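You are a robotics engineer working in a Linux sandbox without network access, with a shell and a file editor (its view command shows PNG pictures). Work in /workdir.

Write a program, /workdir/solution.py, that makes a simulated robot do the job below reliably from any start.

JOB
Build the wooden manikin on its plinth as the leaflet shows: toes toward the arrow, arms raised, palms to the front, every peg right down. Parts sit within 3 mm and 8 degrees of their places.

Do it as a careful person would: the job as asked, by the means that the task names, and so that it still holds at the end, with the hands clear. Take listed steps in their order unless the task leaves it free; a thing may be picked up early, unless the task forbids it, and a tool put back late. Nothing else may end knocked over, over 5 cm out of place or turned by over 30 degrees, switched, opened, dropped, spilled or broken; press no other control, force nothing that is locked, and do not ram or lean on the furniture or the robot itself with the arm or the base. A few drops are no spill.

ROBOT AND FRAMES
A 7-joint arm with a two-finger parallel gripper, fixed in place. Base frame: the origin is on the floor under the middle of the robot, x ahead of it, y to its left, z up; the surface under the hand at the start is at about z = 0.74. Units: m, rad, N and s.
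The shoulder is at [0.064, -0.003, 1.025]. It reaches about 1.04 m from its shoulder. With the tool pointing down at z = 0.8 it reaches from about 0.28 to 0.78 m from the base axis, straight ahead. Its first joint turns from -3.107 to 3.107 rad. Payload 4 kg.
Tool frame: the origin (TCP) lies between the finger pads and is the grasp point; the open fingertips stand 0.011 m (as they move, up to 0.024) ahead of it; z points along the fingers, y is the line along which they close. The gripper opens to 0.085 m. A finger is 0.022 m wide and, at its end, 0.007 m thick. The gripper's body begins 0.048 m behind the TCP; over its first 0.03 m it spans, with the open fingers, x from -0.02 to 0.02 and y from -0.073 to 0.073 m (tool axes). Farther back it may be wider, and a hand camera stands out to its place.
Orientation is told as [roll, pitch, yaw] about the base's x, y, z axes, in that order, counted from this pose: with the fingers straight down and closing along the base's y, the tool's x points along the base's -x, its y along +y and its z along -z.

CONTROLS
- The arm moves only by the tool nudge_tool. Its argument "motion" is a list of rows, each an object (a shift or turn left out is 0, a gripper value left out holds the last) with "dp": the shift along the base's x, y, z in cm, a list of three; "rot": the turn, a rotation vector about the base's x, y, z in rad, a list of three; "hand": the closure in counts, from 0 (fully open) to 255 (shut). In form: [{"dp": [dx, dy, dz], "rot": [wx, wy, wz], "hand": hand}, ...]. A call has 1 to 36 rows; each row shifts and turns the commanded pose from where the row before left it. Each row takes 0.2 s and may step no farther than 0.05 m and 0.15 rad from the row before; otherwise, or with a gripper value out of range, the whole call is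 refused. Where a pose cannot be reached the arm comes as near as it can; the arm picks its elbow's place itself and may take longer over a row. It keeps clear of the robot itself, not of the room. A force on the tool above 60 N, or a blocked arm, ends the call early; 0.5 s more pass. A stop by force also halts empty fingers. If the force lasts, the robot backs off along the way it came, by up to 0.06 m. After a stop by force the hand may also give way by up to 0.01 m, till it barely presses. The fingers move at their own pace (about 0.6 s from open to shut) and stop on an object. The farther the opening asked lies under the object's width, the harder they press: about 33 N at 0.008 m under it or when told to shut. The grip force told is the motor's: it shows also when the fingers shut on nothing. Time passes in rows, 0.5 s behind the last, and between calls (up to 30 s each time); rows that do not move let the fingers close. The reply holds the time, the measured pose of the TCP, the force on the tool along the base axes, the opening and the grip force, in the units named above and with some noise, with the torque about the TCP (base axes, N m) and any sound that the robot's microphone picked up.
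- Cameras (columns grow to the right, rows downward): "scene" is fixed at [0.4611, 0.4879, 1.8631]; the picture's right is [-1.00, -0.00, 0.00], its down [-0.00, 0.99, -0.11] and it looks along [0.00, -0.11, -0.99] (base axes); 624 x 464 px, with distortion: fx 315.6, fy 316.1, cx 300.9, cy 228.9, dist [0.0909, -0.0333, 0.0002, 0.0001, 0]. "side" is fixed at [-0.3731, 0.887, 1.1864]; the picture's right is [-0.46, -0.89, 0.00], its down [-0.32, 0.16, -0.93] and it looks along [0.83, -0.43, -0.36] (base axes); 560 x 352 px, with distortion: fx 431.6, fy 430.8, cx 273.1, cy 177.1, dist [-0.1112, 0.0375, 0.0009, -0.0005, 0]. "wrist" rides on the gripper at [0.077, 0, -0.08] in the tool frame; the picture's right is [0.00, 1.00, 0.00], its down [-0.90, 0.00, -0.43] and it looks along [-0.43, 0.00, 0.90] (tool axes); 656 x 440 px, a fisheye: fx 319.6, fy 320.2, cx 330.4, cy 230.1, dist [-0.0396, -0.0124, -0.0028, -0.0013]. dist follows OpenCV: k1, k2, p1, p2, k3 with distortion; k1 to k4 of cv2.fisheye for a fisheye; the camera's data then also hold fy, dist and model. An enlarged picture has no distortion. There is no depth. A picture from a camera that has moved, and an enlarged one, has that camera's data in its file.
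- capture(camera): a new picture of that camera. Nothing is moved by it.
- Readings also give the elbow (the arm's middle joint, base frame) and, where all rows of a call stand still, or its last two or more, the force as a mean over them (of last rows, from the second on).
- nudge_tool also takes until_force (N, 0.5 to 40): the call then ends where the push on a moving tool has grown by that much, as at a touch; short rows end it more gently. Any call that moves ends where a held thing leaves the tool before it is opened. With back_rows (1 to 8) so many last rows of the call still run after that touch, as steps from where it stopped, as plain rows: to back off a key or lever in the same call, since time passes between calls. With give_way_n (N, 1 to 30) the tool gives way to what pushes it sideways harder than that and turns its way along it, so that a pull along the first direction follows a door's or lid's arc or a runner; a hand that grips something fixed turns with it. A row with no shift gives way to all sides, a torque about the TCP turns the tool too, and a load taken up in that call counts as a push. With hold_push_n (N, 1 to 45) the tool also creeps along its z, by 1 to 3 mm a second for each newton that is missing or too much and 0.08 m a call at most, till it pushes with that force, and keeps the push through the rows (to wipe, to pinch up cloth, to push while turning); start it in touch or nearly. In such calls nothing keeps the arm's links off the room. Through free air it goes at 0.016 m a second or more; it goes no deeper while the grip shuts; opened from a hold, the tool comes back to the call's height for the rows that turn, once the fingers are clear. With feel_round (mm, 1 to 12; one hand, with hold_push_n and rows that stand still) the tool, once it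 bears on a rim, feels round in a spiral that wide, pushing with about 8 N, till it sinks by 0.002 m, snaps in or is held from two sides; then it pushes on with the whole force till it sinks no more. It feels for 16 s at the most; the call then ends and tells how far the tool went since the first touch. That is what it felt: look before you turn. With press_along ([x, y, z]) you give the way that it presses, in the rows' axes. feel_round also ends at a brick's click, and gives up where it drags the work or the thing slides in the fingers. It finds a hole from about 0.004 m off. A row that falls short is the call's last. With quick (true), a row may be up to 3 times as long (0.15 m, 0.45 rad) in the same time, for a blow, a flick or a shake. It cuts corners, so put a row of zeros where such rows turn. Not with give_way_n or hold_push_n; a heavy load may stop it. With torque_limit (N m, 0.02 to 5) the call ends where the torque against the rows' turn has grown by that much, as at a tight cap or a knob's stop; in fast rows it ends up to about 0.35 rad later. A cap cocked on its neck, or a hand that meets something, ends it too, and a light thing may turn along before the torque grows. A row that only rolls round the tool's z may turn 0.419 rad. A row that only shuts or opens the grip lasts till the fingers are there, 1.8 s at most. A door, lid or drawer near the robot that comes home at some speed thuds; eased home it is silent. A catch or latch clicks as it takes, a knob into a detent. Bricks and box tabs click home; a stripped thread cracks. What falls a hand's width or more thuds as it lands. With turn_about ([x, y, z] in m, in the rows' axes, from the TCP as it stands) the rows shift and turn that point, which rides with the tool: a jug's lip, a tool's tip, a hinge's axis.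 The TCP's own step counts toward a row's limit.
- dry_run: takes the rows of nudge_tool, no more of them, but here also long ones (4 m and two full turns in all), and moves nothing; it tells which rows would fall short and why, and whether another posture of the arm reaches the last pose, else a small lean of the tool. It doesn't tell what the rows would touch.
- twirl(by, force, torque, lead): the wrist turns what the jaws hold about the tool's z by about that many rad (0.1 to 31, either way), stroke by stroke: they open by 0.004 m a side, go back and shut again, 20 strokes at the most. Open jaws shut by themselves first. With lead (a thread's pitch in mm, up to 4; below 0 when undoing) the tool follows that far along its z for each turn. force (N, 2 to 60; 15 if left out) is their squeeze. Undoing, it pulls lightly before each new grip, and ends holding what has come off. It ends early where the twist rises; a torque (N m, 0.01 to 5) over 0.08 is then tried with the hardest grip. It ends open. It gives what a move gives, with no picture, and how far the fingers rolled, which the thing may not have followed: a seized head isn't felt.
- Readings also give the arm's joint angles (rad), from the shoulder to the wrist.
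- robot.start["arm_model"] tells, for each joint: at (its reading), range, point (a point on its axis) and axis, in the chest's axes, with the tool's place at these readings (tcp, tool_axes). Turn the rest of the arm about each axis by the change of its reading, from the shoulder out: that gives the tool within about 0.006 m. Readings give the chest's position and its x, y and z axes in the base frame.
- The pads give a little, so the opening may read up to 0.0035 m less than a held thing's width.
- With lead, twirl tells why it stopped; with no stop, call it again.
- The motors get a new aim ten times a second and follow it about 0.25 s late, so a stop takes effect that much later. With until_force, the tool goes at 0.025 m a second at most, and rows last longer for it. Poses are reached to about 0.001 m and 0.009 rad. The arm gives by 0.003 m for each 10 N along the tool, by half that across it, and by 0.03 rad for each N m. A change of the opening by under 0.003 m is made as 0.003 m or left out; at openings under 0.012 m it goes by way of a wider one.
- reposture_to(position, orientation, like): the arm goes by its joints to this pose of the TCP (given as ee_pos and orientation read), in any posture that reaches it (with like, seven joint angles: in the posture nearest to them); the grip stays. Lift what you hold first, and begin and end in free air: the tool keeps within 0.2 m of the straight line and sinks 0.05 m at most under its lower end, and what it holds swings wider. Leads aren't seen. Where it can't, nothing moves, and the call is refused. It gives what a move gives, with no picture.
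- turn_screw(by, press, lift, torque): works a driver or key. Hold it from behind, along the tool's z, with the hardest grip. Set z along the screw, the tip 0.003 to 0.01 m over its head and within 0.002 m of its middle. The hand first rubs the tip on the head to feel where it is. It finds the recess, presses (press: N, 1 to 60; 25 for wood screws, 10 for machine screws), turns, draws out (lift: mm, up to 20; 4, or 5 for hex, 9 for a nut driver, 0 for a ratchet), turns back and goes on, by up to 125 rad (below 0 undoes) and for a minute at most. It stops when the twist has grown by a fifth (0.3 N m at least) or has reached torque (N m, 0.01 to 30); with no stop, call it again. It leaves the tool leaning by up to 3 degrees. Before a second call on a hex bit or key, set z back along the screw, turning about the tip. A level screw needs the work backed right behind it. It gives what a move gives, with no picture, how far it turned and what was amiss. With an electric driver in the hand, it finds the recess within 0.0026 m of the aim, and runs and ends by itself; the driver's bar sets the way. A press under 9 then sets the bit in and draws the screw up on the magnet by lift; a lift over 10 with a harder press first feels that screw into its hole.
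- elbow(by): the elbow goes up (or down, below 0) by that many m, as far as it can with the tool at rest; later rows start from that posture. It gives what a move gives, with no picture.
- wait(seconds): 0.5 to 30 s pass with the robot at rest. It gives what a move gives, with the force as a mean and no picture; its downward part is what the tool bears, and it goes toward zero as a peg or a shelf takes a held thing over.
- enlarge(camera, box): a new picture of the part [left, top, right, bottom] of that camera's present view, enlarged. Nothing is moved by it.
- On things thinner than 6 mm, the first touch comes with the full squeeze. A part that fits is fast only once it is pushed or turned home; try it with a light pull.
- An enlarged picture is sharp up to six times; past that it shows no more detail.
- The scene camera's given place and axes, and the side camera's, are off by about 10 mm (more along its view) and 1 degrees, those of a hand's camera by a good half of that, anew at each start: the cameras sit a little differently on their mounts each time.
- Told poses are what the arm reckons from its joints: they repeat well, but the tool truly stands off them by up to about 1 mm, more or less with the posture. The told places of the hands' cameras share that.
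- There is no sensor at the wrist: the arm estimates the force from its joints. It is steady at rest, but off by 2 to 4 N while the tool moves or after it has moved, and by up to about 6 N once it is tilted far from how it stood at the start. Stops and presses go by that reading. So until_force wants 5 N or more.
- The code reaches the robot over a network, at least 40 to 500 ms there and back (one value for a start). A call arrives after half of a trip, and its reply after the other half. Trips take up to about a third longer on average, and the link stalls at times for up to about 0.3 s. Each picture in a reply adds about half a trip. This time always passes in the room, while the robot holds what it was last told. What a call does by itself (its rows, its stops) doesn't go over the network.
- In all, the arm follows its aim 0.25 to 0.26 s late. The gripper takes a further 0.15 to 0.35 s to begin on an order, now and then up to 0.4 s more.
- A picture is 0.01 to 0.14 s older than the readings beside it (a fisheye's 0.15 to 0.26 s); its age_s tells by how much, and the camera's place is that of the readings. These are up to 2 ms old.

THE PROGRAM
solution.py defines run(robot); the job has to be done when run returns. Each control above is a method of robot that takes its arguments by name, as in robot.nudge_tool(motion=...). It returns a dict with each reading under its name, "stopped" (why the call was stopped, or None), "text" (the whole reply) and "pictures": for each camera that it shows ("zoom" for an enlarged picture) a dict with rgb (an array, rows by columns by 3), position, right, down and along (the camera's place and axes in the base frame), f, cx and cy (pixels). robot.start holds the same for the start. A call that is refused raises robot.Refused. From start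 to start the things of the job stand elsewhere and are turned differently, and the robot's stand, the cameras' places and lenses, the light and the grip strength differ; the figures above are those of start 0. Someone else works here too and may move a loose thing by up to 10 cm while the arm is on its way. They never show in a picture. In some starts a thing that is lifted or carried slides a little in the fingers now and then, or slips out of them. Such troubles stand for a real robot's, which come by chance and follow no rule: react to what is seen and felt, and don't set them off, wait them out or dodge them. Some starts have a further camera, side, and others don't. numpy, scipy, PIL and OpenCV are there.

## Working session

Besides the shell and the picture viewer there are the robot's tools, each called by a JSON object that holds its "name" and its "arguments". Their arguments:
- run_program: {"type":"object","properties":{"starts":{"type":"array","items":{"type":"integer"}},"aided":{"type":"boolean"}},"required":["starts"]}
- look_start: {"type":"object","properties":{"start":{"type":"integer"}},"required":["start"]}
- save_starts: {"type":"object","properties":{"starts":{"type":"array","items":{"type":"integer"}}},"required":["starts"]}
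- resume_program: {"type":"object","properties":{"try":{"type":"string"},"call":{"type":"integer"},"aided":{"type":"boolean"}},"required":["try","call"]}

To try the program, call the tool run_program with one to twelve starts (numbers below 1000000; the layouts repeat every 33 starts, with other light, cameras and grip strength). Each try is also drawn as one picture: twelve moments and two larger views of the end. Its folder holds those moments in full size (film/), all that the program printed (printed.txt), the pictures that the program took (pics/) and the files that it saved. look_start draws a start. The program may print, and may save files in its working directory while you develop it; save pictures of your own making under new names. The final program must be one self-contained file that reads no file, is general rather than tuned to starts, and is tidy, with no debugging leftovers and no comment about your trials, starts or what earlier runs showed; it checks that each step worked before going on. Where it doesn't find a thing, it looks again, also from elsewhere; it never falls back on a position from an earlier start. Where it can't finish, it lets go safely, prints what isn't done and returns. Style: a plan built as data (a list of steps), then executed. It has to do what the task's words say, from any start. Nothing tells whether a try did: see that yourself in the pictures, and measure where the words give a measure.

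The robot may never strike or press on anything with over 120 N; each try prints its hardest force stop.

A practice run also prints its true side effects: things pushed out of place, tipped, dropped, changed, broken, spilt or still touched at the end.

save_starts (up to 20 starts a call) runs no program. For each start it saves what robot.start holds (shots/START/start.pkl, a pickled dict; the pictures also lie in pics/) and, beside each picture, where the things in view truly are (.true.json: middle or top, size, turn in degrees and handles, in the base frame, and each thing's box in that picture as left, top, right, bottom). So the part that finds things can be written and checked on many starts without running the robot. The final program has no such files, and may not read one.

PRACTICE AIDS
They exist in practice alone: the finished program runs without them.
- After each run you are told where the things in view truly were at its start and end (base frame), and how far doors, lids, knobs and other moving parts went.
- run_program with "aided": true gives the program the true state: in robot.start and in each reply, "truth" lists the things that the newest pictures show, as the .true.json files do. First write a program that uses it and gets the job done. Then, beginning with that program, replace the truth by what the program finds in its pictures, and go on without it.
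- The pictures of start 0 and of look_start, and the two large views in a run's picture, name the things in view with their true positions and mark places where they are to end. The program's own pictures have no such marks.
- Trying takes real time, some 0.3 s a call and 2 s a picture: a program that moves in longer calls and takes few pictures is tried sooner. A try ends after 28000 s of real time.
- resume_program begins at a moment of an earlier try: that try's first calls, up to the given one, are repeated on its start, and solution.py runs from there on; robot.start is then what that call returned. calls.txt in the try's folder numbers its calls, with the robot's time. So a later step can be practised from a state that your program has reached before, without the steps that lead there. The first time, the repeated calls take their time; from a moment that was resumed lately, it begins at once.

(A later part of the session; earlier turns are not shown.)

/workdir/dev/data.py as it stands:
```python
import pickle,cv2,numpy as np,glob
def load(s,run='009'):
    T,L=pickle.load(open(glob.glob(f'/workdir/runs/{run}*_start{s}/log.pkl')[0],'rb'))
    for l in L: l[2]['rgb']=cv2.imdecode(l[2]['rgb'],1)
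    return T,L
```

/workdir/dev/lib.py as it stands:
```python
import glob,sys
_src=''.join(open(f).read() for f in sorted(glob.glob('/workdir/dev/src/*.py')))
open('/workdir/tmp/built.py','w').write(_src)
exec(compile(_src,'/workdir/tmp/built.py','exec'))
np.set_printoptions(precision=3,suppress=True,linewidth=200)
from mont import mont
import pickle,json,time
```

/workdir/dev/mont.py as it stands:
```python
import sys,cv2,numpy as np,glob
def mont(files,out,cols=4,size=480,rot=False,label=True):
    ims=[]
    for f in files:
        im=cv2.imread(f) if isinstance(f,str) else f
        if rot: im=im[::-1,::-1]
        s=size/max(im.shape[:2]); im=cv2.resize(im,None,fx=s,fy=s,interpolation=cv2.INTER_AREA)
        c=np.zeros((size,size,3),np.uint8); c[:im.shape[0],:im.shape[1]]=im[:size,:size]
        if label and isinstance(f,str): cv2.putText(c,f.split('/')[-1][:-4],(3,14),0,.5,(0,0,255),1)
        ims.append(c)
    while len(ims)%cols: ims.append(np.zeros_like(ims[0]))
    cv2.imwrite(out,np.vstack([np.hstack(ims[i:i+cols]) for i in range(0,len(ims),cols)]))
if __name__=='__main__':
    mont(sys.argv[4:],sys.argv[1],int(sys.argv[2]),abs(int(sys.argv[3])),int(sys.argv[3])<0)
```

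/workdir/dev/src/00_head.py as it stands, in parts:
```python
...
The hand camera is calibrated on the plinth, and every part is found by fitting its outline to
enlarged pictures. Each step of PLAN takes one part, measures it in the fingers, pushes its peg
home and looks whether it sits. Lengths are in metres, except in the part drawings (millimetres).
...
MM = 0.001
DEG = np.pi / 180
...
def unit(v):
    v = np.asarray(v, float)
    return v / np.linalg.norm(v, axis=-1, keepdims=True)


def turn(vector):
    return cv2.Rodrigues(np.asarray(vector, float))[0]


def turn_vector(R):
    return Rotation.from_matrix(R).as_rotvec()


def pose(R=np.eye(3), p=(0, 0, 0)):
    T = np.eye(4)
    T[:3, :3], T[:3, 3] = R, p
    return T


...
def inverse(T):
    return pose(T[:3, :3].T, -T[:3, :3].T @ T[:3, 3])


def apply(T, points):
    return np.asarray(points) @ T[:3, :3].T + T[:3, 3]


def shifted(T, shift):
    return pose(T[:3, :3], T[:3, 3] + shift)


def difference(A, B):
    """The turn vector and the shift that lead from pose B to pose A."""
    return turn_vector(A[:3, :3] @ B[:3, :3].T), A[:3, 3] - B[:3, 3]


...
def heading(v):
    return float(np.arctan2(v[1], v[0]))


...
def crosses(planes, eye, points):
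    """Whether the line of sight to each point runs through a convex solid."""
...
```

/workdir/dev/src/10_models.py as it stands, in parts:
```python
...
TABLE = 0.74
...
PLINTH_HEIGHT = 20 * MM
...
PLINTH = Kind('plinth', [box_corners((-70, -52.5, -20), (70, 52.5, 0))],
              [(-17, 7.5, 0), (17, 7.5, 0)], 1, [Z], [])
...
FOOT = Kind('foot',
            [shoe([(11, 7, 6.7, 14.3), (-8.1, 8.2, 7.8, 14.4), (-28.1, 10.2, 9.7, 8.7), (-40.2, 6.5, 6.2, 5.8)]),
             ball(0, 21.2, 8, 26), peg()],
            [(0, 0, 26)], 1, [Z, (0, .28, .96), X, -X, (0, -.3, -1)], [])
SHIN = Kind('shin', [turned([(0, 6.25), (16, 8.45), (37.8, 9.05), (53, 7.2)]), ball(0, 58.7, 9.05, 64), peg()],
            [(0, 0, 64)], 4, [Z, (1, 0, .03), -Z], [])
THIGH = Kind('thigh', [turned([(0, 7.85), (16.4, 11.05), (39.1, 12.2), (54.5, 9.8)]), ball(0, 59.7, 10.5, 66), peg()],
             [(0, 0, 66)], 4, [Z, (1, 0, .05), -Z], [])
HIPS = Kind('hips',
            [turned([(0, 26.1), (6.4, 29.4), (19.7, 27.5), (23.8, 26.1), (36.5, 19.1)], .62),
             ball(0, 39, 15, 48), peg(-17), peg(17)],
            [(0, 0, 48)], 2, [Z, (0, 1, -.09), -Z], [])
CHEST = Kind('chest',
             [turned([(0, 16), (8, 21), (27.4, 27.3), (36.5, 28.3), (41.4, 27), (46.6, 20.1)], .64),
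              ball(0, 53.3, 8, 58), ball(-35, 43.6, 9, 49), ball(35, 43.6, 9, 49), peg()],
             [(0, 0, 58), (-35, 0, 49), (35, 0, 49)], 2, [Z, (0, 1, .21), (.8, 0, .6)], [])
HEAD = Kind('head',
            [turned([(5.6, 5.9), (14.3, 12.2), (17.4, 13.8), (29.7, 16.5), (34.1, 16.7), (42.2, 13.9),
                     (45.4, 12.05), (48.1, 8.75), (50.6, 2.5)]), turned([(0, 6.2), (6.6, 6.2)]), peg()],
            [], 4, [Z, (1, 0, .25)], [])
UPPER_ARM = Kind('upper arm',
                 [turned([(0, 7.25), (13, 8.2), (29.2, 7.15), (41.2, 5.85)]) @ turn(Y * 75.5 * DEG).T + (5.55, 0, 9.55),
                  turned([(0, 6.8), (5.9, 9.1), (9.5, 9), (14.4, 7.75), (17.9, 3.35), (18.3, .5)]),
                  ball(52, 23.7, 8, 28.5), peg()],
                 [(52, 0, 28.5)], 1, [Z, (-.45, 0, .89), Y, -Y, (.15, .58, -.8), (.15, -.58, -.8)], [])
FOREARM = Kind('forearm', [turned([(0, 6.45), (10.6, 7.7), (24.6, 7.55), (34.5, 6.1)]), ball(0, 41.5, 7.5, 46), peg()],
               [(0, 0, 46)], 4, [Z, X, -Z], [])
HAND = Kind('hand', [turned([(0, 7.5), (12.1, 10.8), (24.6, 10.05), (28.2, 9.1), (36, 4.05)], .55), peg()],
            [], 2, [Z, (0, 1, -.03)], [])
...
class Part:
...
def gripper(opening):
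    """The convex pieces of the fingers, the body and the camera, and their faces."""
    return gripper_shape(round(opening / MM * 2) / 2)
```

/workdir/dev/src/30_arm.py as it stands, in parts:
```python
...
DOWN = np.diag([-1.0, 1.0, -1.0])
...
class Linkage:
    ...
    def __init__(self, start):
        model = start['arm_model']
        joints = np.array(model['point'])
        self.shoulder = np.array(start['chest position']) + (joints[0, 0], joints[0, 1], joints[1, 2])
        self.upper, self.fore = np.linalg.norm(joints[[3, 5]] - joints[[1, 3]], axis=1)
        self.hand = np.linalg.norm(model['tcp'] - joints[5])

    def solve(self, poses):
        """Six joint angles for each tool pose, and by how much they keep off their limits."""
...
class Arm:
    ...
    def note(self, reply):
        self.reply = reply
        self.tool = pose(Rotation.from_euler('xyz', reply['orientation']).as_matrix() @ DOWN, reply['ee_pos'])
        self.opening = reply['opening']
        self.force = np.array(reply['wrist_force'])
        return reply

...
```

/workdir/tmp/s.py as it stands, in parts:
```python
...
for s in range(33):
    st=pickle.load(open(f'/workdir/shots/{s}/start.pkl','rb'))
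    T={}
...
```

View /workdir/tmp/a.png

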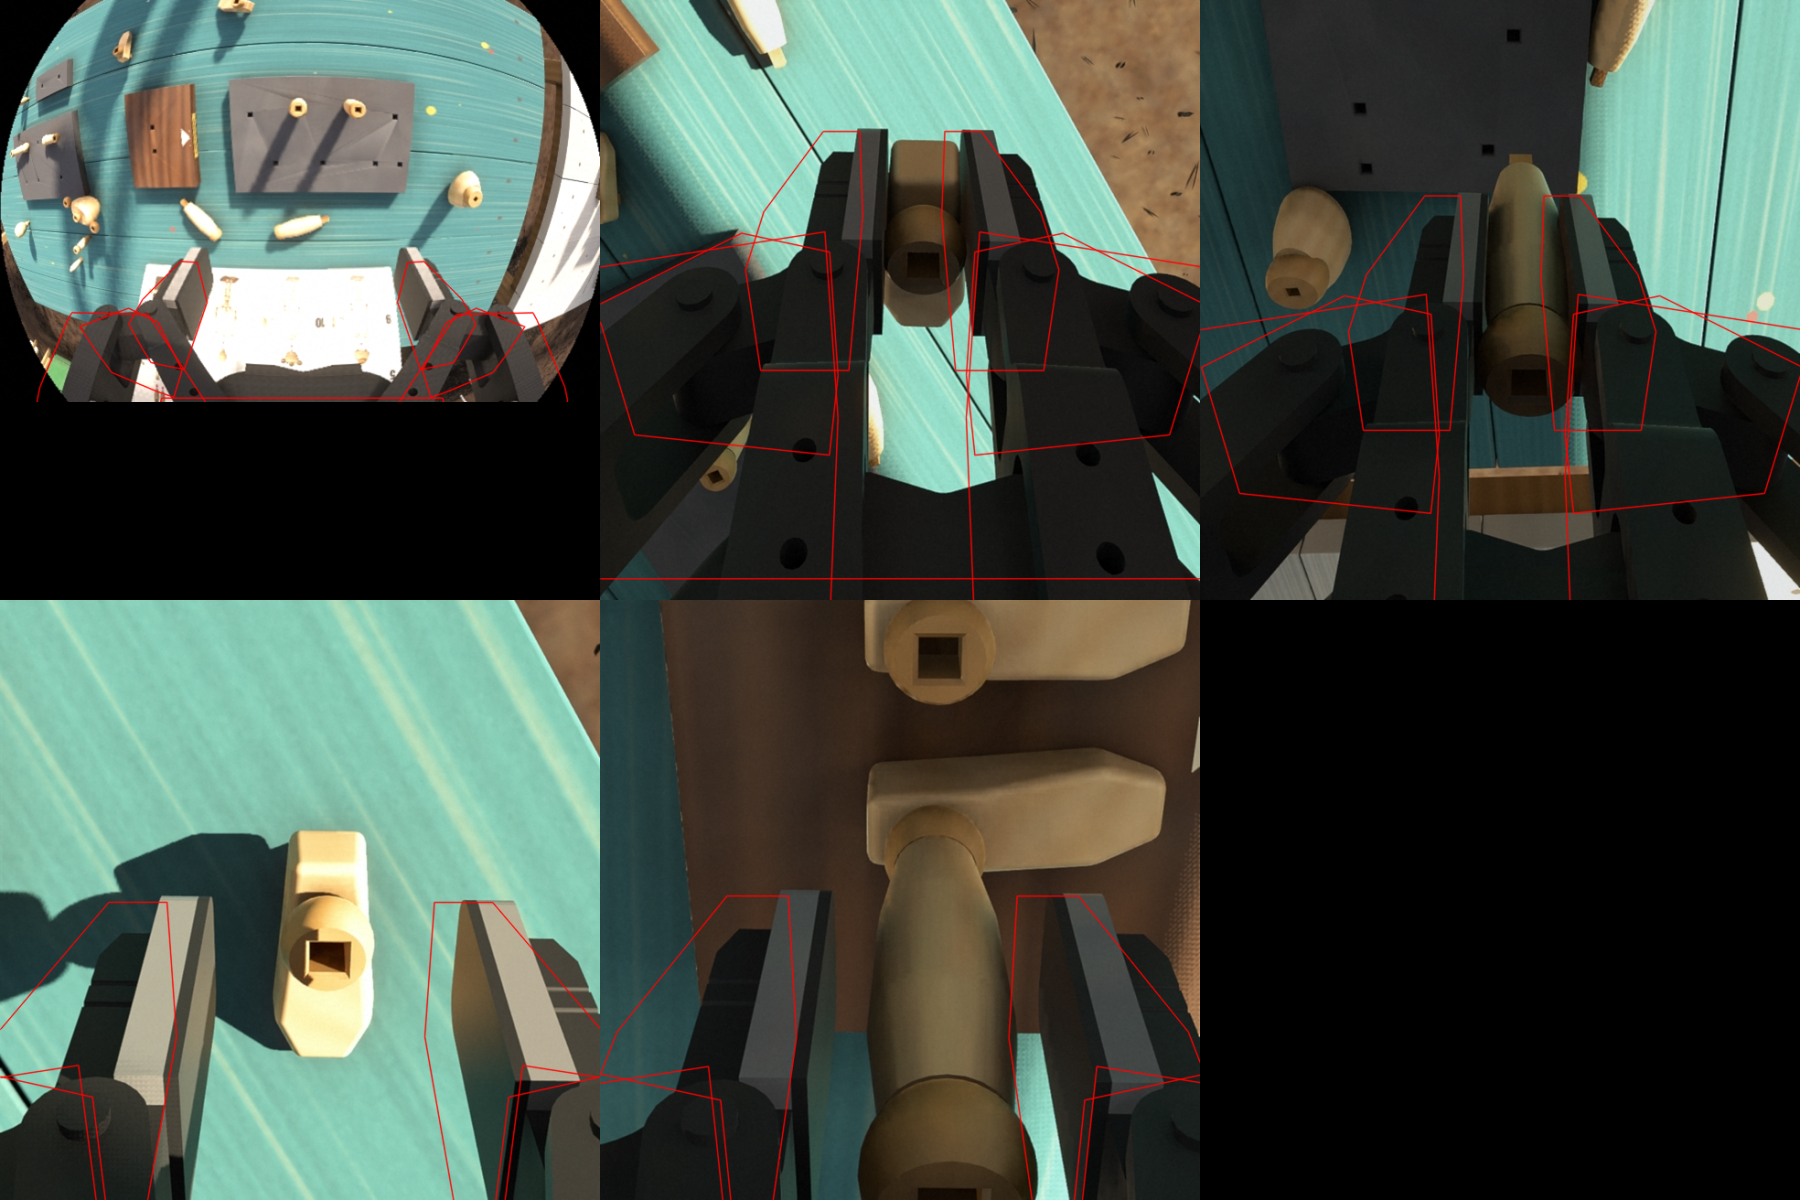

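```bash
cd /workdir/dev; cat > src/20_vision.py <<'E'

# ---------------------------------------------------------------- pictures

def project(lens, local):
    """Pixels of points that are given in a camera's own axes."""
    xy, z = local[..., :2], local[..., 2:]
    if lens.get('model') == 'fisheye':
        r = np.linalg.norm(xy, axis=-1, keepdims=True) + 1e-9
        angle = np.arctan2(r, z).clip(0, 1.3)
        xy = xy / r * angle * np.polyval([*lens['dist'][::-1], 1], angle ** 2)
    else:
        xy = xy / np.maximum(z, 1e-3)
        if 'dist' in lens:
            r2 = (xy ** 2).sum(-1, keepdims=True).clip(0, 1.5)
            xy = xy * (1 + r2 * (lens['dist'][0] + r2 * lens['dist'][1]))
    return xy * (lens['f'], lens.get('fy', lens['f'])) + (lens['cx'], lens['cy'])


def told_pose(picture):
    axes = np.c_[picture['right'], picture['down'], picture['along']]
    return pose(Rotation.from_matrix(axes).as_matrix(), picture['position'])


def sample(image, pixels, outside=0):
    """An image's values at rows by columns of pixels."""
    return cv2.remap(image, pixels.astype(np.float32), None, cv2.INTER_LINEAR, borderValue=(outside,) * 3)


def soft(x):
    return np.clip(0.5 + x, 0, 1)


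def wood_map(rgb):
    """Near 1 where a pixel is warm in colour or burnt out, as wood is, else near 0."""
    r, g, b = np.moveaxis(rgb, -1, 0)
    return np.maximum(soft(((r - b) / (r + b + 20) - 0.09) / 0.06), soft((r - 243) / 10))


class View:
    """A picture of the hand camera; error is how far the camera sits off its told mount."""

    def __init__(self, picture, tool, opening, error):
        self.lens = {key: value for key, value in picture.items() if key != 'rgb'}
        self.rgb = cv2.GaussianBlur(picture['rgb'].astype(np.float32), (0, 0), 1.0)
        self.wood = wood_map(self.rgb)
        self.size = np.array(self.rgb.shape[1::-1])
        self.tool, self.opening = tool, opening
        self.mount = inverse(tool) @ told_pose(picture)
        self.correct(error)

    def correct(self, error):
        self.pose = self.tool @ error @ self.mount
        self.eye = self.pose[:3, 3]

    def local(self, points):
        return (points - self.eye) @ self.pose[:3, :3]

    def pixels(self, points):
        return project(self.lens, self.local(points))

    def scale(self, point):
        """Pixels per metre at a point."""
        return self.lens['f'] / max(self.local(point)[2], 0.01)

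    def shows(self, points, others=()):
        """Which points lie in the picture, and neither behind the fingers nor behind other parts."""
        at = self.pixels(points)
        seen = ((at > 3) & (at < self.size - 4)).all(1)
        back = inverse(self.tool)
        for planes in gripper(self.opening)[1][:7]:
            seen &= ~crosses(planes, apply(back, self.eye), apply(back, points))
        for other in others:
            rays = unit(points - self.eye)
            if (np.linalg.norm(np.cross(other.middle - self.eye, rays), axis=1) < other.kind.radius).any():
                back = inverse(other.pose)
                for planes in other.kind.faces:
                    seen &= ~crosses(planes + (0, 0, 0, 0.2 * MM), apply(back, self.eye), apply(back, points))
        return seen


# ---------------------------------------------------------------- fitting outlines

def outline(view, part, spacing):
    """Points on a part's outline (in its own frame), their normals in the picture, and their pieces."""
    hulls = []
    for piece in part.kind.pieces:
        at = view.pixels(apply(part.pose, piece))
        order = cv2.convexHull(at.astype(np.float32), returnPoints=False).ravel()
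        sides = np.roll(at[order], -1, 0) - at[order]
        lengths = np.linalg.norm(sides, axis=1) + 1e-9
        hulls.append((piece[order], at[order], sides, lengths, sides[:, ::-1] * (1, -1) / lengths[:, None]))
    found = []
    for k, (corners, at, sides, lengths, normals) in enumerate(hulls):
        run = np.r_[0, np.cumsum(lengths)]
        stops = np.arange(0.5, min(run[-1] / spacing, 600)) * (run[-1] / 600 if run[-1] > 600 * spacing else spacing)
        stops = stops[stops < run[-1]]
        j = np.searchsorted(run, stops) - 1
        share = ((stops - run[j]) / lengths[j])[:, None]
        here, keep = at[j] + sides[j] * share, np.ones(len(j), bool)
        for m, (_, other, _, _, outward) in enumerate(hulls):
            if m != k:
                keep &= (here @ outward.T - (other * outward).sum(1)).max(1) > 1.5
        points = corners[j] * (1 - share) + np.roll(corners, -1, 0)[j] * share
        found.append(np.c_[points, normals[j], np.full(len(j), k)][keep])
    found = np.vstack(found)
    return found[:, :3], found[:, 3:5], found[:, 5].astype(int)


def find_edges(view, at, normals, reach, rough):
    """How many pixels along each normal the wood ends, and how clear that edge is (0 to 1)."""
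    steps = np.linspace(-1.5, 1.5, 36) * reach
    grid = at[:, None] + normals[:, None] * steps[:, None]
    sums = np.cumsum(sample(view.wood if rough else view.rgb, grid), axis=1)
    fall = (2 * sums[:, 5:-6] - sums[:, :-11] - sums[:, 10:-1]) / 5
    places = (steps[5:-6] + steps[6:-5]) / 2
    if rough:
        strength = fall
    else:
        strength = np.linalg.norm(fall, axis=2)
        warmer = fall[..., 0] - fall[..., 2] > -0.1 * strength
        strength = strength * np.where(warmer, 1, 0.25) / 25
    best = (strength * np.exp(-0.6 * (places / reach) ** 2)).argmax(1)
    j = best.clip(1, len(places) - 2)
    a, b, c = (strength[np.arange(len(at)), j + k] for k in (-1, 0, 1))
    fine = np.clip((a - c) / (2 * (a - 2 * b + c) - 1e-6), -1, 1)
    return places[j] + fine * (steps[1] - steps[0]), np.clip((b - 0.15) * 1.6, 0, 1) * (best == j)


def edge_misses(view, part, reach, others=()):
    """For the visible outline: points, their pieces, the ways in which they can be seen to move,
    how far off the picture's edges lie that way, and how clear these are."""
    scale = view.scale(part.middle)
    points, normals, pieces = outline(view, part, max(3.0, reach * scale / 3))
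    points = apply(part.pose, points)
    seen = view.shows(points, others) & (points[:, 2] > TABLE - 4 * MM)
    points, normals, pieces = points[seen], normals[seen], pieces[seen]
    if not len(points):
        return points, pieces, points, np.zeros(0), np.zeros(0)
    local = view.local(points)
    misses, clear = find_edges(view, view.pixels(points), normals, max(3.0, reach * scale), reach > 2 * MM)
    ways = np.c_[normals, -(normals * local[:, :2]).sum(1) / local[:, 2]] @ view.pose[:3, :3].T
    return points, pieces, ways, misses * local[:, 2] / view.lens['f'], clear


def weights(misses, clear, reach):
    """Robust weights: an edge that lies far off counts for little."""
    spread = max(reach * 0.45, 0.15 * MM)
    return clear / (1 + (misses / spread) ** 2) ** 2 / spread ** 2 / 4


def moved(T, step, pivot):
    R = turn(step[:3])
    return pose(R @ T[:3, :3], R @ (T[:3, 3] - pivot) + pivot + step[3:])


WIDE = (9, 9, 6, 6, 4, 2.5, 2.5, 1.2, 1.2, 0.6, 0.4)
NEAR = (4, 2.5, 1.5, 1.2, 0.8, 0.5, 0.4, 0.4)
FINE = (1.5, 1, 0.6, 0.4, 0.4)


def fit(part, views, others=(), reaches=NEAR, slack=(0.2, 0.02)):
    """The part where its outline best meets the edges in some pictures.

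    The search narrows through reaches (mm); slack is how far it may be turned and shifted.
    """
    start, part = part, Part(part.kind, part.pose)
    stiffness = np.diag(np.repeat(slack, 3) ** -2.0) if np.ndim(slack) == 1 else slack
    for reach in np.array(reaches) * MM:
        away = np.r_[difference(part.pose, start.pose)[0], part.middle - start.middle]
        H, g = stiffness + np.diag(np.repeat((0.08, reach), 3) ** -2.0), -stiffness @ away
        for view in views:
            points, _, ways, misses, clear = edge_misses(view, part, reach, others)
            J = np.c_[np.cross(points - part.middle, ways), ways]
            w = weights(misses, clear, reach)
            H, g = H + J.T @ (J * w[:, None]), g + J.T @ (w * misses)
        part.pose = moved(part.pose, np.linalg.solve(H, g), part.middle)
    return part


def support(part, views, others=(), piece=None):
    """The share of a part's visible outline, or of one piece's, that lies on an edge."""
    hits = total = 0.0
    for view in views:
        _, pieces, _, misses, clear = edge_misses(view, part, 1.0 * MM, others)
        use = slice(None) if piece is None else pieces == piece
        near = max(0.3 * MM, 1.3 / view.scale(part.middle))
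        hits += (np.minimum(2 * clear, 1) * np.exp(-0.5 * (misses / near) ** 2))[use].sum()
        total += len(misses[use])
    return hits / (total + 5)


def calibrate(plinth, views):
    """Fits the plinth's pose and the camera's error together to pictures from several sides."""
    plinth, error = Part(PLINTH, plinth.pose), np.eye(4)
    for reach in np.array((20, 20, 14, 14, 9, 9, 6, 4, 2.5, 2.5, 1.5, 1.2, 0.8, 0.6, 0.6)) * MM:
        stiffness = np.array((0.004, 0.004, 1, 1, 1, 0.003, 0.012, 0.012, 0.012, 0.008, 0.008, 0.008)) ** -2.0
        away = np.r_[np.cross(Z, plinth.pose[:3, 2]), 0, 0, plinth.pose[2, 3] - TABLE - PLINTH_HEIGHT,
                     turn_vector(error[:3, :3]), error[:3, 3]]
        H, g = np.diag(stiffness), -stiffness * away
        for view in views:
            points, _, ways, misses, clear = edge_misses(view, plinth, reach)
            J = np.c_[np.cross(points - plinth.middle, ways), ways,
                      -np.cross(points - view.tool[:3, 3], ways) @ view.tool[:3, :3], -ways @ view.tool[:3, :3]]
            w = weights(misses, clear, reach)
            H, g = H + J.T @ (J * w[:, None]), g + J.T @ (w * misses)
        step = np.linalg.solve(H, g)
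        plinth.pose, error = moved(plinth.pose, step[:6], plinth.middle), moved(error, step[6:], np.zeros(3))
        for view in views:
            view.correct(error)
    return plinth, error

E
cat > dv.py <<'E'
from lib import *
from data import load
KINDS={'foot':FOOT,'shin':SHIN,'thigh':THIGH,'hips':HIPS,'chest':CHEST,'head':HEAD,'upper arm':UPPER_ARM,'forearm':FOREARM,'hand':HAND}
def kind_of(t): return KINDS.get(t['name'].replace('manikin ',''),PLINTH)
def views_of(s):
    T,L=load(s)
    st=pickle.load(open(f'/workdir/shots/{s}/start.pkl','rb'))
    tool=pose(Rotation.from_euler('xyz',st['orientation']).as_matrix()@DOWN,st['ee_pos'])
    mount=inverse(tool)@told_pose(st['pictures']['wrist'])
    return T,[(tag,P,View(p,told_pose(p)@inverse(mount),.085,np.eye(4))) for tag,P,p in L]
def draw(view,parts,others=(),crop=None,reach=1*MM):
    im=view.rgb[...,::-1].astype(np.uint8).copy()
    for part in parts:
        pts,_,_,m,c=edge_misses(view,part,reach,others)
        for q,mm,cc in zip(view.pixels(pts),m,c):
            cv2.circle(im,tuple(np.round(q*8).astype(int)),8,(0,200,0) if cc>.3 and abs(mm)<.4*MM else (0,0,255),-1,cv2.LINE_AA,3)
    if crop:
        u=view.pixels(parts[0].skin); c=(u.min(0)+u.max(0))/2; h=(u.max(0)-u.min(0)).max()/2+crop
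        im=cv2.getRectSubPix(im,(int(2*h),int(2*h)),(float(c[0]),float(c[1])))
    return im
def truth_parts(t):
    k=kind_of(t); y=t['yaw']*DEG; tl=t['tilt']*DEG; Rs=[]
    for j in range(4 if t['tilt']>1 else 1):
        Rs.append(turn(Z*y)@turn(turn(Z*j*np.pi/2)@X*tl))
    if t['tilt']>60: Rs+=[turn(Z*(y+j*np.pi/2))@turn(X*tl) for j in range(1,4)]
    return [Part(k,pose(R,np.array(t['centre'])-R@k.middle)) for R in Rs]
E
cat > /workdir/tmp/c.py <<'E'
import sys; sys.path.insert(0,'/workdir/dev')
from dv import *
out={}; ims=[]
for s in (0,1,4,9,14,27):
    T,V=views_of(s); t0=time.time()
    pv=[v for tag,P,v in V if tag=='plinth']
    p0=truth_parts(T[0])[0]; p0.pose=moved(p0.pose,np.array([0,0,.08,.008,-.006,0]),p0.middle)
    pl,E=calibrate(p0,pv)
    print(s,'E',turn_vector(E[:3,:3])*1e3,E[:3,3]*1e3,'plinth',(pl.middle-T[0]['centre'])*1e3,heading(pl.pose[:3,0])/DEG-T[0]['yaw'],np.array([support(pl,[v]) for v in pv]),time.time()-t0)
    for _,_,v in V: v.correct(E)
    ims+=[draw(v,[pl]) for v in pv[:3]]
    parts=[]
    for t in T[1:]:
        vs=[v for tag,P,v in V if tag=='part' and np.allclose(P,t['centre'])]
        c=[fit(p,vs) for p in truth_parts(t)]; sc=[support(p,vs) for p in c]; b=c[int(np.argmax(sc))]; parts.append(b)
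        print('   ',t['name'],'%.2f'%max(sc),(b.middle-t['centre'])*1e3,'tilt %.1f'%(np.degrees(np.arccos(b.pose[2,2]))),t['tilt']) if max(sc)<.8 or s==1 else 0
    out[s]=(E,pl.pose,[p.pose for p in parts]); print('time',time.time()-t0)
pickle.dump(out,open('/workdir/tmp/gt.pkl','wb')); mont(ims,'/workdir/tmp/a.png',6,320)
E
python /workdir/tmp/c.py
```

```text
0 E [  4.357   3.417 -11.041] [ 3.041 -5.057 -8.848] plinth [-0.028  0.29   0.273] 0.27161678958761115 [0.905 0.921 0.898 0.881 0.851 0.938] 0.1491718292236328
    manikin hips 0.77 [1.035 0.95  1.888] tilt 9.7 9
    manikin chest 0.76 [ 0.652 -0.203  1.399] tilt 0.6 0
    manikin head 0.80 [0.657 0.318 1.778] tilt 0.1 0
    manikin hand 0.76 [-0.049  0.104  1.15 ] tilt 0.3 0
    manikin forearm 0.80 [ 0.462 -0.203  1.212] tilt 0.3 0
time 1.8346576690673828
1 E [-3.361 -0.027  0.73 ] [-5.002  4.41   4.664] plinth [ 0.523 -1.103  1.138] 0.1373540022674007 [0.943 0.952 0.846 0.807 0.941 0.92 ] 0.14378023147583008
    manikin hips 0.62 [ 0.515 -1.964  2.616] tilt 0.1 0
    manikin chest 0.70 [-1.008 -0.948  3.955] tilt 55.9 56
    manikin head 0.68 [ 0.145 -1.16   1.844] tilt 0.9 0
    manikin foot 0.75 [ 0.184 -3.176  3.924] tilt 16.8 16
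    manikin shin 0.64 [ 0.657 -2.535  2.543] tilt 0.3 0
    manikin thigh 0.75 [ 0.473 -2.053  1.154] tilt 87.4 87
    manikin upper arm 0.62 [-0.773 -1.337  0.838] tilt 1.0 1
    manikin forearm 0.73 [ 0.204 -1.553  2.54 ] tilt 0.2 0
    manikin hand 0.52 [ 0.005 -1.28   1.98 ] tilt 1.3 0
    manikin foot 0.61 [-0.513 -1.237  1.16 ] tilt 16.7 16
    manikin shin 0.66 [-0.264 -1.999  2.201] tilt 0.4 0
    manikin thigh 0.64 [-0.947 -3.053  4.4  ] tilt 86.3 87
    manikin upper arm 0.59 [ 0.026 -0.913  0.58 ] tilt 2.3 1
    manikin forearm 0.72 [-0.983 -0.577  1.835] tilt 0.3 0
    manikin hand 0.58 [-0.875 -1.51   2.928] tilt 0.3 0
time 1.6717371940612793
4 E [6.845 0.145 3.465] [  0.257   0.12  -13.591] plinth [-0.931  0.384 -0.176] -0.2651172625430718 [0.83  0.949 0.925 0.916 0.854 0.925] 0.13744449615478516
    manikin shin 0.75 [-1.166  0.27   1.277] tilt 0.4 0
    manikin thigh 0.79 [-0.494  0.856  0.627] tilt 87.2 87
    manikin upper arm 0.79 [-0.951  1.285  0.774] tilt 1.9 1
    manikin forearm 0.72 [-0.225  0.819  0.056] tilt 0.1 0
    manikin shin 0.69 [-1.1    0.684  0.921] tilt 0.8 0
    manikin upper arm 0.70 [-0.461  0.708  0.025] tilt 1.4 1
time 1.4983830451965332
9 E [ 0.416 -7.003 14.532] [-3.288 -2.213 -4.501] plinth [-1.305 -0.124  0.555] 0.21170069032817906 [0.93  0.964 0.946 0.591 0.891 0.96 ] 0.1349952220916748
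    manikin hips 0.80 [-0.935 -1.     1.277] tilt 0.4 0
    manikin head 0.68 [-1.043  0.091  1.871] tilt 0.7 0
    manikin foot 0.75 [0.248 0.118 1.556] tilt 17.0 16
    manikin shin 0.64 [ 0.385 -0.28   1.271] tilt 0.2 0
    manikin thigh 0.64 [-0.105 -0.601  1.172] tilt 87.5 87
    manikin upper arm 0.65 [-1.265 -0.359  1.647] tilt 1.6 1
    manikin foot 0.79 [-0.457 -0.096  3.517] tilt 20.2 16
    manikin shin 0.61 [ 0.231 -0.448  1.834] tilt 0.3 0
    manikin upper arm 0.68 [-1.164 -1.425  2.406] tilt 1.8 1
    manikin forearm 0.80 [-0.373 -0.562  0.641] tilt 0.3 0
    manikin hand 0.59 [-0.458 -0.916  0.667] tilt 1.3 0
time 1.3936491012573242
14 E [-11.223  -0.194   1.873] [-0.331 -4.667 -9.371] plinth [0.169 0.594 0.597] -0.584141191323269 [0.869 0.978 0.938 0.737 0.875 0.977] 0.13392162322998047
    manikin hips 0.39 [0.856 0.87  0.079] tilt 0.4 0
    manikin chest 0.27 [ 2.681 -1.185 -1.448] tilt 75.1 78
    manikin head 0.44 [ 0.829 -0.634  0.523] tilt 1.1 0
    manikin foot 0.46 [ 1.09  -0.135  2.688] tilt 17.4 16
    manikin shin 0.53 [ 1.387 -2.206  3.857] tilt 0.7 0
    manikin thigh 0.55 [ 1.982 -0.367 -1.292] tilt 85.2 87
    manikin upper arm 0.57 [ 1.388 -0.667  0.967] tilt 144.6 143
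    manikin forearm 0.33 [ 1.085  0.022 -0.087] tilt 2.3 0
    manikin hand 0.50 [ 0.999 -0.23  -0.339] tilt 0.4 0
    manikin foot 0.39 [1.931 0.199 0.851] tilt 16.5 16
    manikin shin 0.37 [ 1.293 -0.311  2.347] tilt 0.3 0
    manikin thigh 0.45 [-0.559 -0.674  3.215] tilt 86.7 87
    manikin upper arm 0.51 [-0.487 -1.963  3.475] tilt 2.2 1
    manikin forearm 0.61 [ 1.285 -2.694  1.901] tilt 1.4 0
    manikin hand 0.43 [ 1.022 -0.732 -0.303] tilt 2.4 0
time 2.0911624431610107
27 E [-0.964 -2.584  2.531] [-1.958  1.71  -5.06 ] plinth [ 0.474 -1.155  0.774] -0.7714763825163744 [0.972 0.977 0.887 0.845 0.893 0.971] 0.1466505527496338
    manikin hips 0.60 [ 0.544 -0.283  1.881] tilt 3.9 0
    manikin chest 0.73 [-0.937  0.859 -0.366] tilt 1.9 0
    manikin head 0.63 [-0.025  0.179  0.034] tilt 1.4 0
    manikin foot 0.46 [ 0.857 -2.675  2.289] tilt 17.2 16
    manikin shin 0.35 [ 0.734 -1.658  1.828] tilt 0.2 0
    manikin thigh 0.58 [ 1.041 -2.217 -1.08 ] tilt 88.9 87
    manikin upper arm 0.66 [ 0.685  0.169 -1.471] tilt 5.7 4
    manikin forearm 0.48 [ 0.801 -2.581  0.139] tilt 0.3 0
    manikin hand 0.41 [-0.92  -1.012  1.767] tilt 0.2 0
    manikin foot 0.49 [-0.889  0.939  1.68 ] tilt 16.7 16
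    manikin shin 0.31 [ 0.582 -1.714  1.529] tilt 0.3 0
    manikin thigh 0.45 [ 0.747 -0.163  1.308] tilt 88.9 87
    manikin upper arm 0.39 [-1.62   1.409  4.531] tilt 5.7 1
    manikin forearm 0.52 [0.371 1.948 0.056] tilt 1.5 0
    manikin hand 0.39 [-0.831 -1.897  2.573] tilt 0.1 0
time 1.6077771186828613
```

View /workdir/tmp/a.png

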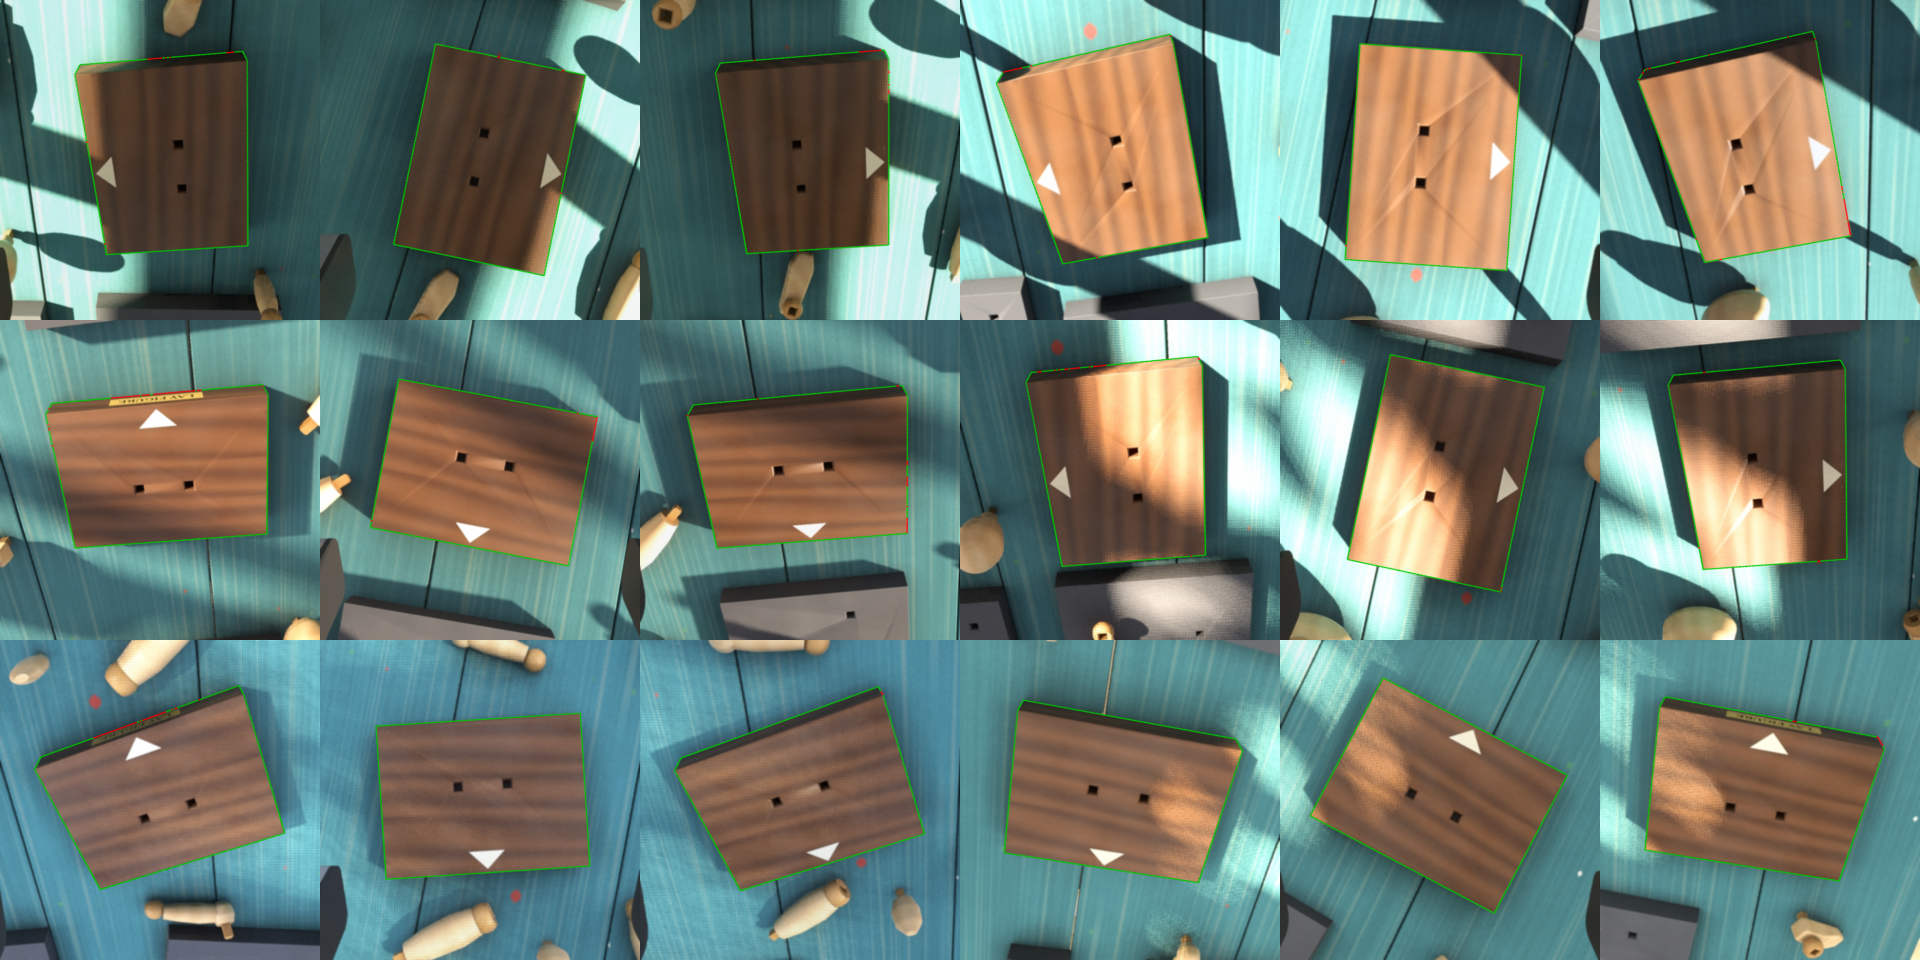

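```bash
cd /workdir/dev; cat > /workdir/tmp/c2.py <<'E'
import sys; sys.path.insert(0,'/workdir/dev')
from dv import *
gt=pickle.load(open('/workdir/tmp/gt.pkl','rb'))
def run(s,pv,fs,verbose=False):
    T,V=DATA[s]; E,pl,ps=gt[s]; E0=E
    parts=[Part(PLINTH,pl)]+[Part(kind_of(t),p) for t,p in zip(T[1:],ps)]
    obs=[]; st={}
    for tag,P,v in V:
        if tag=='survey': continue
        i=0 if tag=='plinth' else [k for k,t in enumerate(T) if np.allclose(P,t['centre'])][0]
        key=tuple(np.round(v.tool[:3,3],2)); obs.append((i,st.setdefault(key,len(st)),v))
        v.lens.setdefault('f0',v.lens['f'])
    n0=6*len(parts); N=n0+7+6*len(st); D=np.zeros((len(st),6)); f=0
    for reach in np.array([4,2.5,2.5,1.5,1.5,1,1,.8,.8,.6,.6,.6])*MM:
        H=np.eye(N)*100; g=np.zeros(N); ms=[]
        for i,k,v in obs:
            v.correct(moved(E,D[k],np.zeros(3))); v.lens['f']=v.lens['f0']*(1+f)
            pts,_,ways,m,c=edge_misses(v,parts[i],reach); 
            Jc=np.c_[-np.cross(pts-v.tool[:3,3],ways)@v.tool[:3,:3],-ways@v.tool[:3,:3]]
            J=np.c_[np.cross(pts-parts[i].middle,ways),ways,Jc,-(ways@v.pose[:3,2])*v.local(pts)[:,2],Jc]
            w=weights(m,c,reach); I=np.r_[6*i:6*i+6,n0:n0+7,n0+7+6*k:n0+13+6*k]
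            H[np.ix_(I,I)]+=J.T@(J*w[:,None]); g[I]+=J.T@(w*m); ms.append(m)
        sd=np.r_[[.02]*3,[.02]*3,fs,np.tile([pv[0]]*3+[pv[1]]*3,len(st))]; x=np.r_[turn_vector(E[:3,:3]),E[:3,3],f,D.ravel()]
        H[n0:,n0:]+=np.diag(sd**-2.); g[n0:]-=x/sd**2
        d=np.linalg.solve(H,g)
        for i,p in enumerate(parts): p.pose=moved(p.pose,d[6*i:6*i+6],p.middle)
        E=moved(E,d[n0:n0+6],np.zeros(3)); f+=d[n0+6]; D+=d[n0+7:].reshape(-1,6)
    err=np.array([p.middle-t['centre'] for p,t in zip(parts,T)])*1e3
    print(s,pv,fs,'med %.3f'%(np.median(np.abs(np.concatenate(ms)))*1e3),'dE',turn_vector(E[:3,:3]@E0[:3,:3].T)*1e3,(E-E0)[:3,3]*1e3,'f %.2f'%(f*1e3),'Drms',D.std(0)*1e3,'err',err.mean(0),err.std(0))
    return E,parts
np.set_printoptions(precision=2)
DATA={}
for s in (0,1,9,14,27):
    DATA={s:views_of(s)}
    run(s,(1e-6,1e-6),1e-6); run(s,(1e-6,1e-6),.02); run(s,(.001,.0005),1e-6)
E
python /workdir/tmp/c2.py
```

```text
0 (1e-06, 1e-06) 1e-06 med 0.075 dE [ 2.91  0.54 -0.36] [-0.13  0.6  -0.02] f -0.00 Drms [0. 0. 0. 0. 0. 0.] err [0.33 0.48 1.26] [0.29 0.44 1.17]
0 (1e-06, 1e-06) 0.02 med 0.074 dE [ 2.88  0.68 -0.35] [-0.57  0.6   0.84] f -3.11 Drms [0. 0. 0. 0. 0. 0.] err [0.33 0.48 1.57] [0.29 0.44 1.21]
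0 (0.001, 0.0005) 1e-06 med 0.055 dE [ 3.08 -0.59 -0.32] [ 0.14  0.65 -0.  ] f -0.00 Drms [0.13 0.15 0.22 0.09 0.08 0.12] err [0.25 0.39 1.28] [0.27 0.39 1.16]
1 (1e-06, 1e-06) 1e-06 med 0.077 dE [0.13 1.17 3.52] [-0.26  0.2  -0.05] f -0.00 Drms [0. 0. 0. 0. 0. 0.] err [ 0.21 -1.41  2.42] [0.6  0.46 0.52]
1 (1e-06, 1e-06) 0.02 med 0.077 dE [0.12 1.17 3.52] [-0.27  0.2  -0.03] f -0.09 Drms [0. 0. 0. 0. 0. 0.] err [ 0.21 -1.41  2.43] [0.6  0.46 0.52]
1 (0.001, 0.0005) 1e-06 med 0.054 dE [-0.34  0.61  3.77] [-0.13  0.17  0.11] f -0.00 Drms [0.25 0.2  0.29 0.1  0.11 0.16] err [ 0.3  -1.4   2.17] [0.62 0.49 0.49]
9 (1e-06, 1e-06) 1e-06 med 0.073 dE [ 1.26  1.13 -2.1 ] [-0.25  0.14 -0.01] f -0.00 Drms [0. 0. 0. 0. 0. 0.] err [-0.72 -0.22  1.2 ] [0.37 0.41 0.45]
9 (1e-06, 1e-06) 0.02 med 0.073 dE [ 1.25  1.14 -2.1 ] [-0.36  0.14  0.2 ] f -0.79 Drms [0. 0. 0. 0. 0. 0.] err [-0.72 -0.22  1.28] [0.37 0.41 0.45]
9 (0.001, 0.0005) 1e-06 med 0.048 dE [ 1.07 -0.72 -2.36] [ 0.03 -0.03  0.53] f -0.00 Drms [0.21 0.2  0.24 0.14 0.15 0.13] err [-0.76 -0.13  0.45] [0.36 0.41 0.4 ]
14 (1e-06, 1e-06) 1e-06 med 0.085 dE [ 8.65  0.86 -8.01] [-0.29  1.33  0.15] f -0.00 Drms [0. 0. 0. 0. 0. 0.] err [-0.07  0.85  1.27] [0.61 0.55 0.64]
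14 (1e-06, 1e-06) 0.02 med 0.085 dE [ 8.68  0.99 -8.03] [-0.77  1.33  1.1 ] f -3.67 Drms [0. 0. 0. 0. 0. 0.] err [-0.08  0.86  1.7 ] [0.62 0.56 0.67]
14 (0.001, 0.0005) 1e-06 med 0.055 dE [ 7.29 -0.3  -7.11] [ 0.01  1.25 -0.04] f -0.00 Drms [0.36 0.29 0.17 0.17 0.1  0.11] err [0.1  0.49 1.36] [0.43 0.39 0.4 ]
27 (1e-06, 1e-06) 1e-06 med 0.087 dE [  0.27  -1.08 -11.38] [ 0.3  -0.61  0.06] f 0.00 Drms [0. 0. 0. 0. 0. 0.] err [ 0.18 -0.93  2.4 ] [0.52 0.47 0.79]
27 (1e-06, 1e-06) 0.02 med 0.085 dE [  0.25  -1.26 -11.38] [ 0.77 -0.62 -0.83] f 3.32 Drms [0. 0. 0. 0. 0. 0.] err [ 0.18 -0.94  2.12] [0.52 0.47 0.74]
27 (0.001, 0.0005) 1e-06 med 0.044 dE [  0.6    0.02 -11.42] [ 0.16 -0.57 -0.  ] f 0.00 Drms [0.24 0.2  0.27 0.16 0.15 0.22] err [ 0.41 -0.88  1.95] [0.36 0.39 0.59]
```

```bash
cd /workdir/dev; python - <<'E'
s=open('src/20_vision.py').read()
i=s.index('def calibrate')
s=s[:i]+'''def calibrate(sightings, error, reaches):
    """Fits the camera's error together with the poses of (part, views) pairs; gives the error."""
    size = 6 * len(sightings) + 6
    usual = np.repeat((0.012, 0.008), 3) ** -2.0
    for reach in np.array(reaches) * MM:
        H = np.diag(np.r_[np.tile(np.repeat((0.1, 0.02), 3) ** -2.0, len(sightings)), usual])
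        g = np.r_[np.zeros(size - 6), -usual * np.r_[turn_vector(error[:3, :3]), error[:3, 3]]]
        for k, (part, views) in enumerate(sightings):
            own = np.r_[6 * k:6 * k + 6, size - 6:size]
            for view in views:
                view.correct(error)
                points, _, ways, misses, clear = edge_misses(view, part, reach)
                J = np.c_[np.cross(points - part.middle, ways), ways,
                          -np.cross(points - view.tool[:3, 3], ways) @ view.tool[:3, :3], -ways @ view.tool[:3, :3]]
                w = weights(misses, clear, reach)
                H[np.ix_(own, own)] += J.T @ (J * w[:, None])
                g[own] += J.T @ (w * misses)
        steps = np.linalg.solve(H, g).reshape(-1, 6)
        for (part, _), step in zip(sightings, steps):
            part.pose = moved(part.pose, step, part.middle)
        error = moved(error, steps[-1], np.zeros(3))
    for _, views in sightings:
        for view in views:
            view.correct(error)
    return error

'''
open('src/20_vision.py','w').write(s)
E
cat > /workdir/tmp/c3.py <<'E'
import sys; sys.path.insert(0,'/workdir/dev')
from dv import *
gt=pickle.load(open('/workdir/tmp/gt.pkl','rb')); S={}
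for s in (0,1,4,9,14,27):
    T,V=views_of(s); E,pl,ps=gt[s]
    parts=[Part(PLINTH,pl)]+[Part(kind_of(t),p) for t,p in zip(T[1:],ps)]
    vs=[[v for tag,P,v in V if tag=='plinth']]+[[v for tag,P,v in V if tag=='part' and np.allclose(P,t['centre'])] for t in T[1:]]
    E=calibrate(list(zip(parts,vs)),E,(4,2.5,2.5,1.5,1.5,1,1,.8,.8,.6,.6,.6))
    gt[s]=(E,parts[0].pose,[p.pose for p in parts[1:]])
    print(s,np.array([support(p,v,[o for o in parts if o is not p]) for p,v in zip(parts,vs)]))
    W=[];B=[];PL=[]
    for vv in vs:
        for v in vv:
            m=np.zeros(v.wood.shape,np.uint8)
            for p in parts:
                for c in p.kind.pieces: cv2.fillConvexPoly(m,cv2.convexHull(v.pixels(apply(p.pose,c)).astype(np.int32)),2 if p.kind is PLINTH else 1)
            for c in gripper(.085)[0][:7]:
                cv2.fillConvexPoly(m,cv2.convexHull(v.pixels(apply(v.tool,c)).astype(np.int32)),3)
            k=np.ones((7,7),np.uint8)
            for lab,L,n in ((1,W,300),(0,B,500),(2,PL,150)):
                x=v.rgb[cv2.erode((m==lab).astype(np.uint8),k)>0]
                if len(x)>1000: L.append(x[np.random.randint(len(x),size=n)])
    S[s]=[np.vstack(x) for x in (W,B,PL)]
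pickle.dump(gt,open('/workdir/tmp/gt.pkl','wb')); pickle.dump(S,open('/workdir/tmp/col.pkl','wb'))
rows=[]
for f in range(2):
  ims=[]
  for s,(W,B,PL) in S.items():
    im=np.full((320,320,3),255,np.uint8)
    for x,c in ((B,(200,120,0)),(PL,(0,150,0)),(W,(0,0,255))):
        r,g,b=x.T; a=(r-b)/(r+b+20)
        u=160+a*260; v=(310-r*1.2) if f==0 else 160-(r-g)/(r+g+20)*400
        im[np.clip(v,0,319).astype(int),np.clip(u,0,319).astype(int)]=c
    cv2.line(im,(160,0),(160,319),(0,0,0)); cv2.line(im,(186,0),(186,319),(150,150,150)); cv2.rectangle(im,(0,0),(319,319),(0,0,0))
    if f: cv2.line(im,(0,160),(319,160),(0,0,0))
    ims.append(im)
  rows.append(np.hstack(ims))
cv2.imwrite('/workdir/tmp/a.png',np.vstack(rows))
E
python /workdir/tmp/c3.py
```

```text
0 [0.902 0.873 0.903 0.896 0.853 0.89  0.912 0.921 0.957 0.906 0.921 0.887 0.933 0.892 0.909 0.931]
1 [0.906 0.875 0.941 0.879 0.916 0.728 0.833 0.82  0.872 0.863 0.883 0.723 0.916 0.8   0.953 0.933]
4 [0.901 0.939 0.864 0.888 0.922 0.857 0.898 0.88  0.829 0.904 0.926 0.84  0.919 0.775 0.876 0.842]
9 [0.888 0.944 0.904 0.908 0.866 0.817 0.957 0.883 0.935 0.911 0.942 0.757 0.941 0.887 0.921 0.882]
14 [0.887 0.925 0.912 0.925 0.937 0.837 0.879 0.877 0.933 0.899 0.902 0.871 0.941 0.888 0.918 0.906]
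27 [0.926 0.874 0.943 0.933 0.716 0.816 0.894 0.945 0.927 0.677 0.898 0.815 0.877 0.891 0.946 0.871]
```

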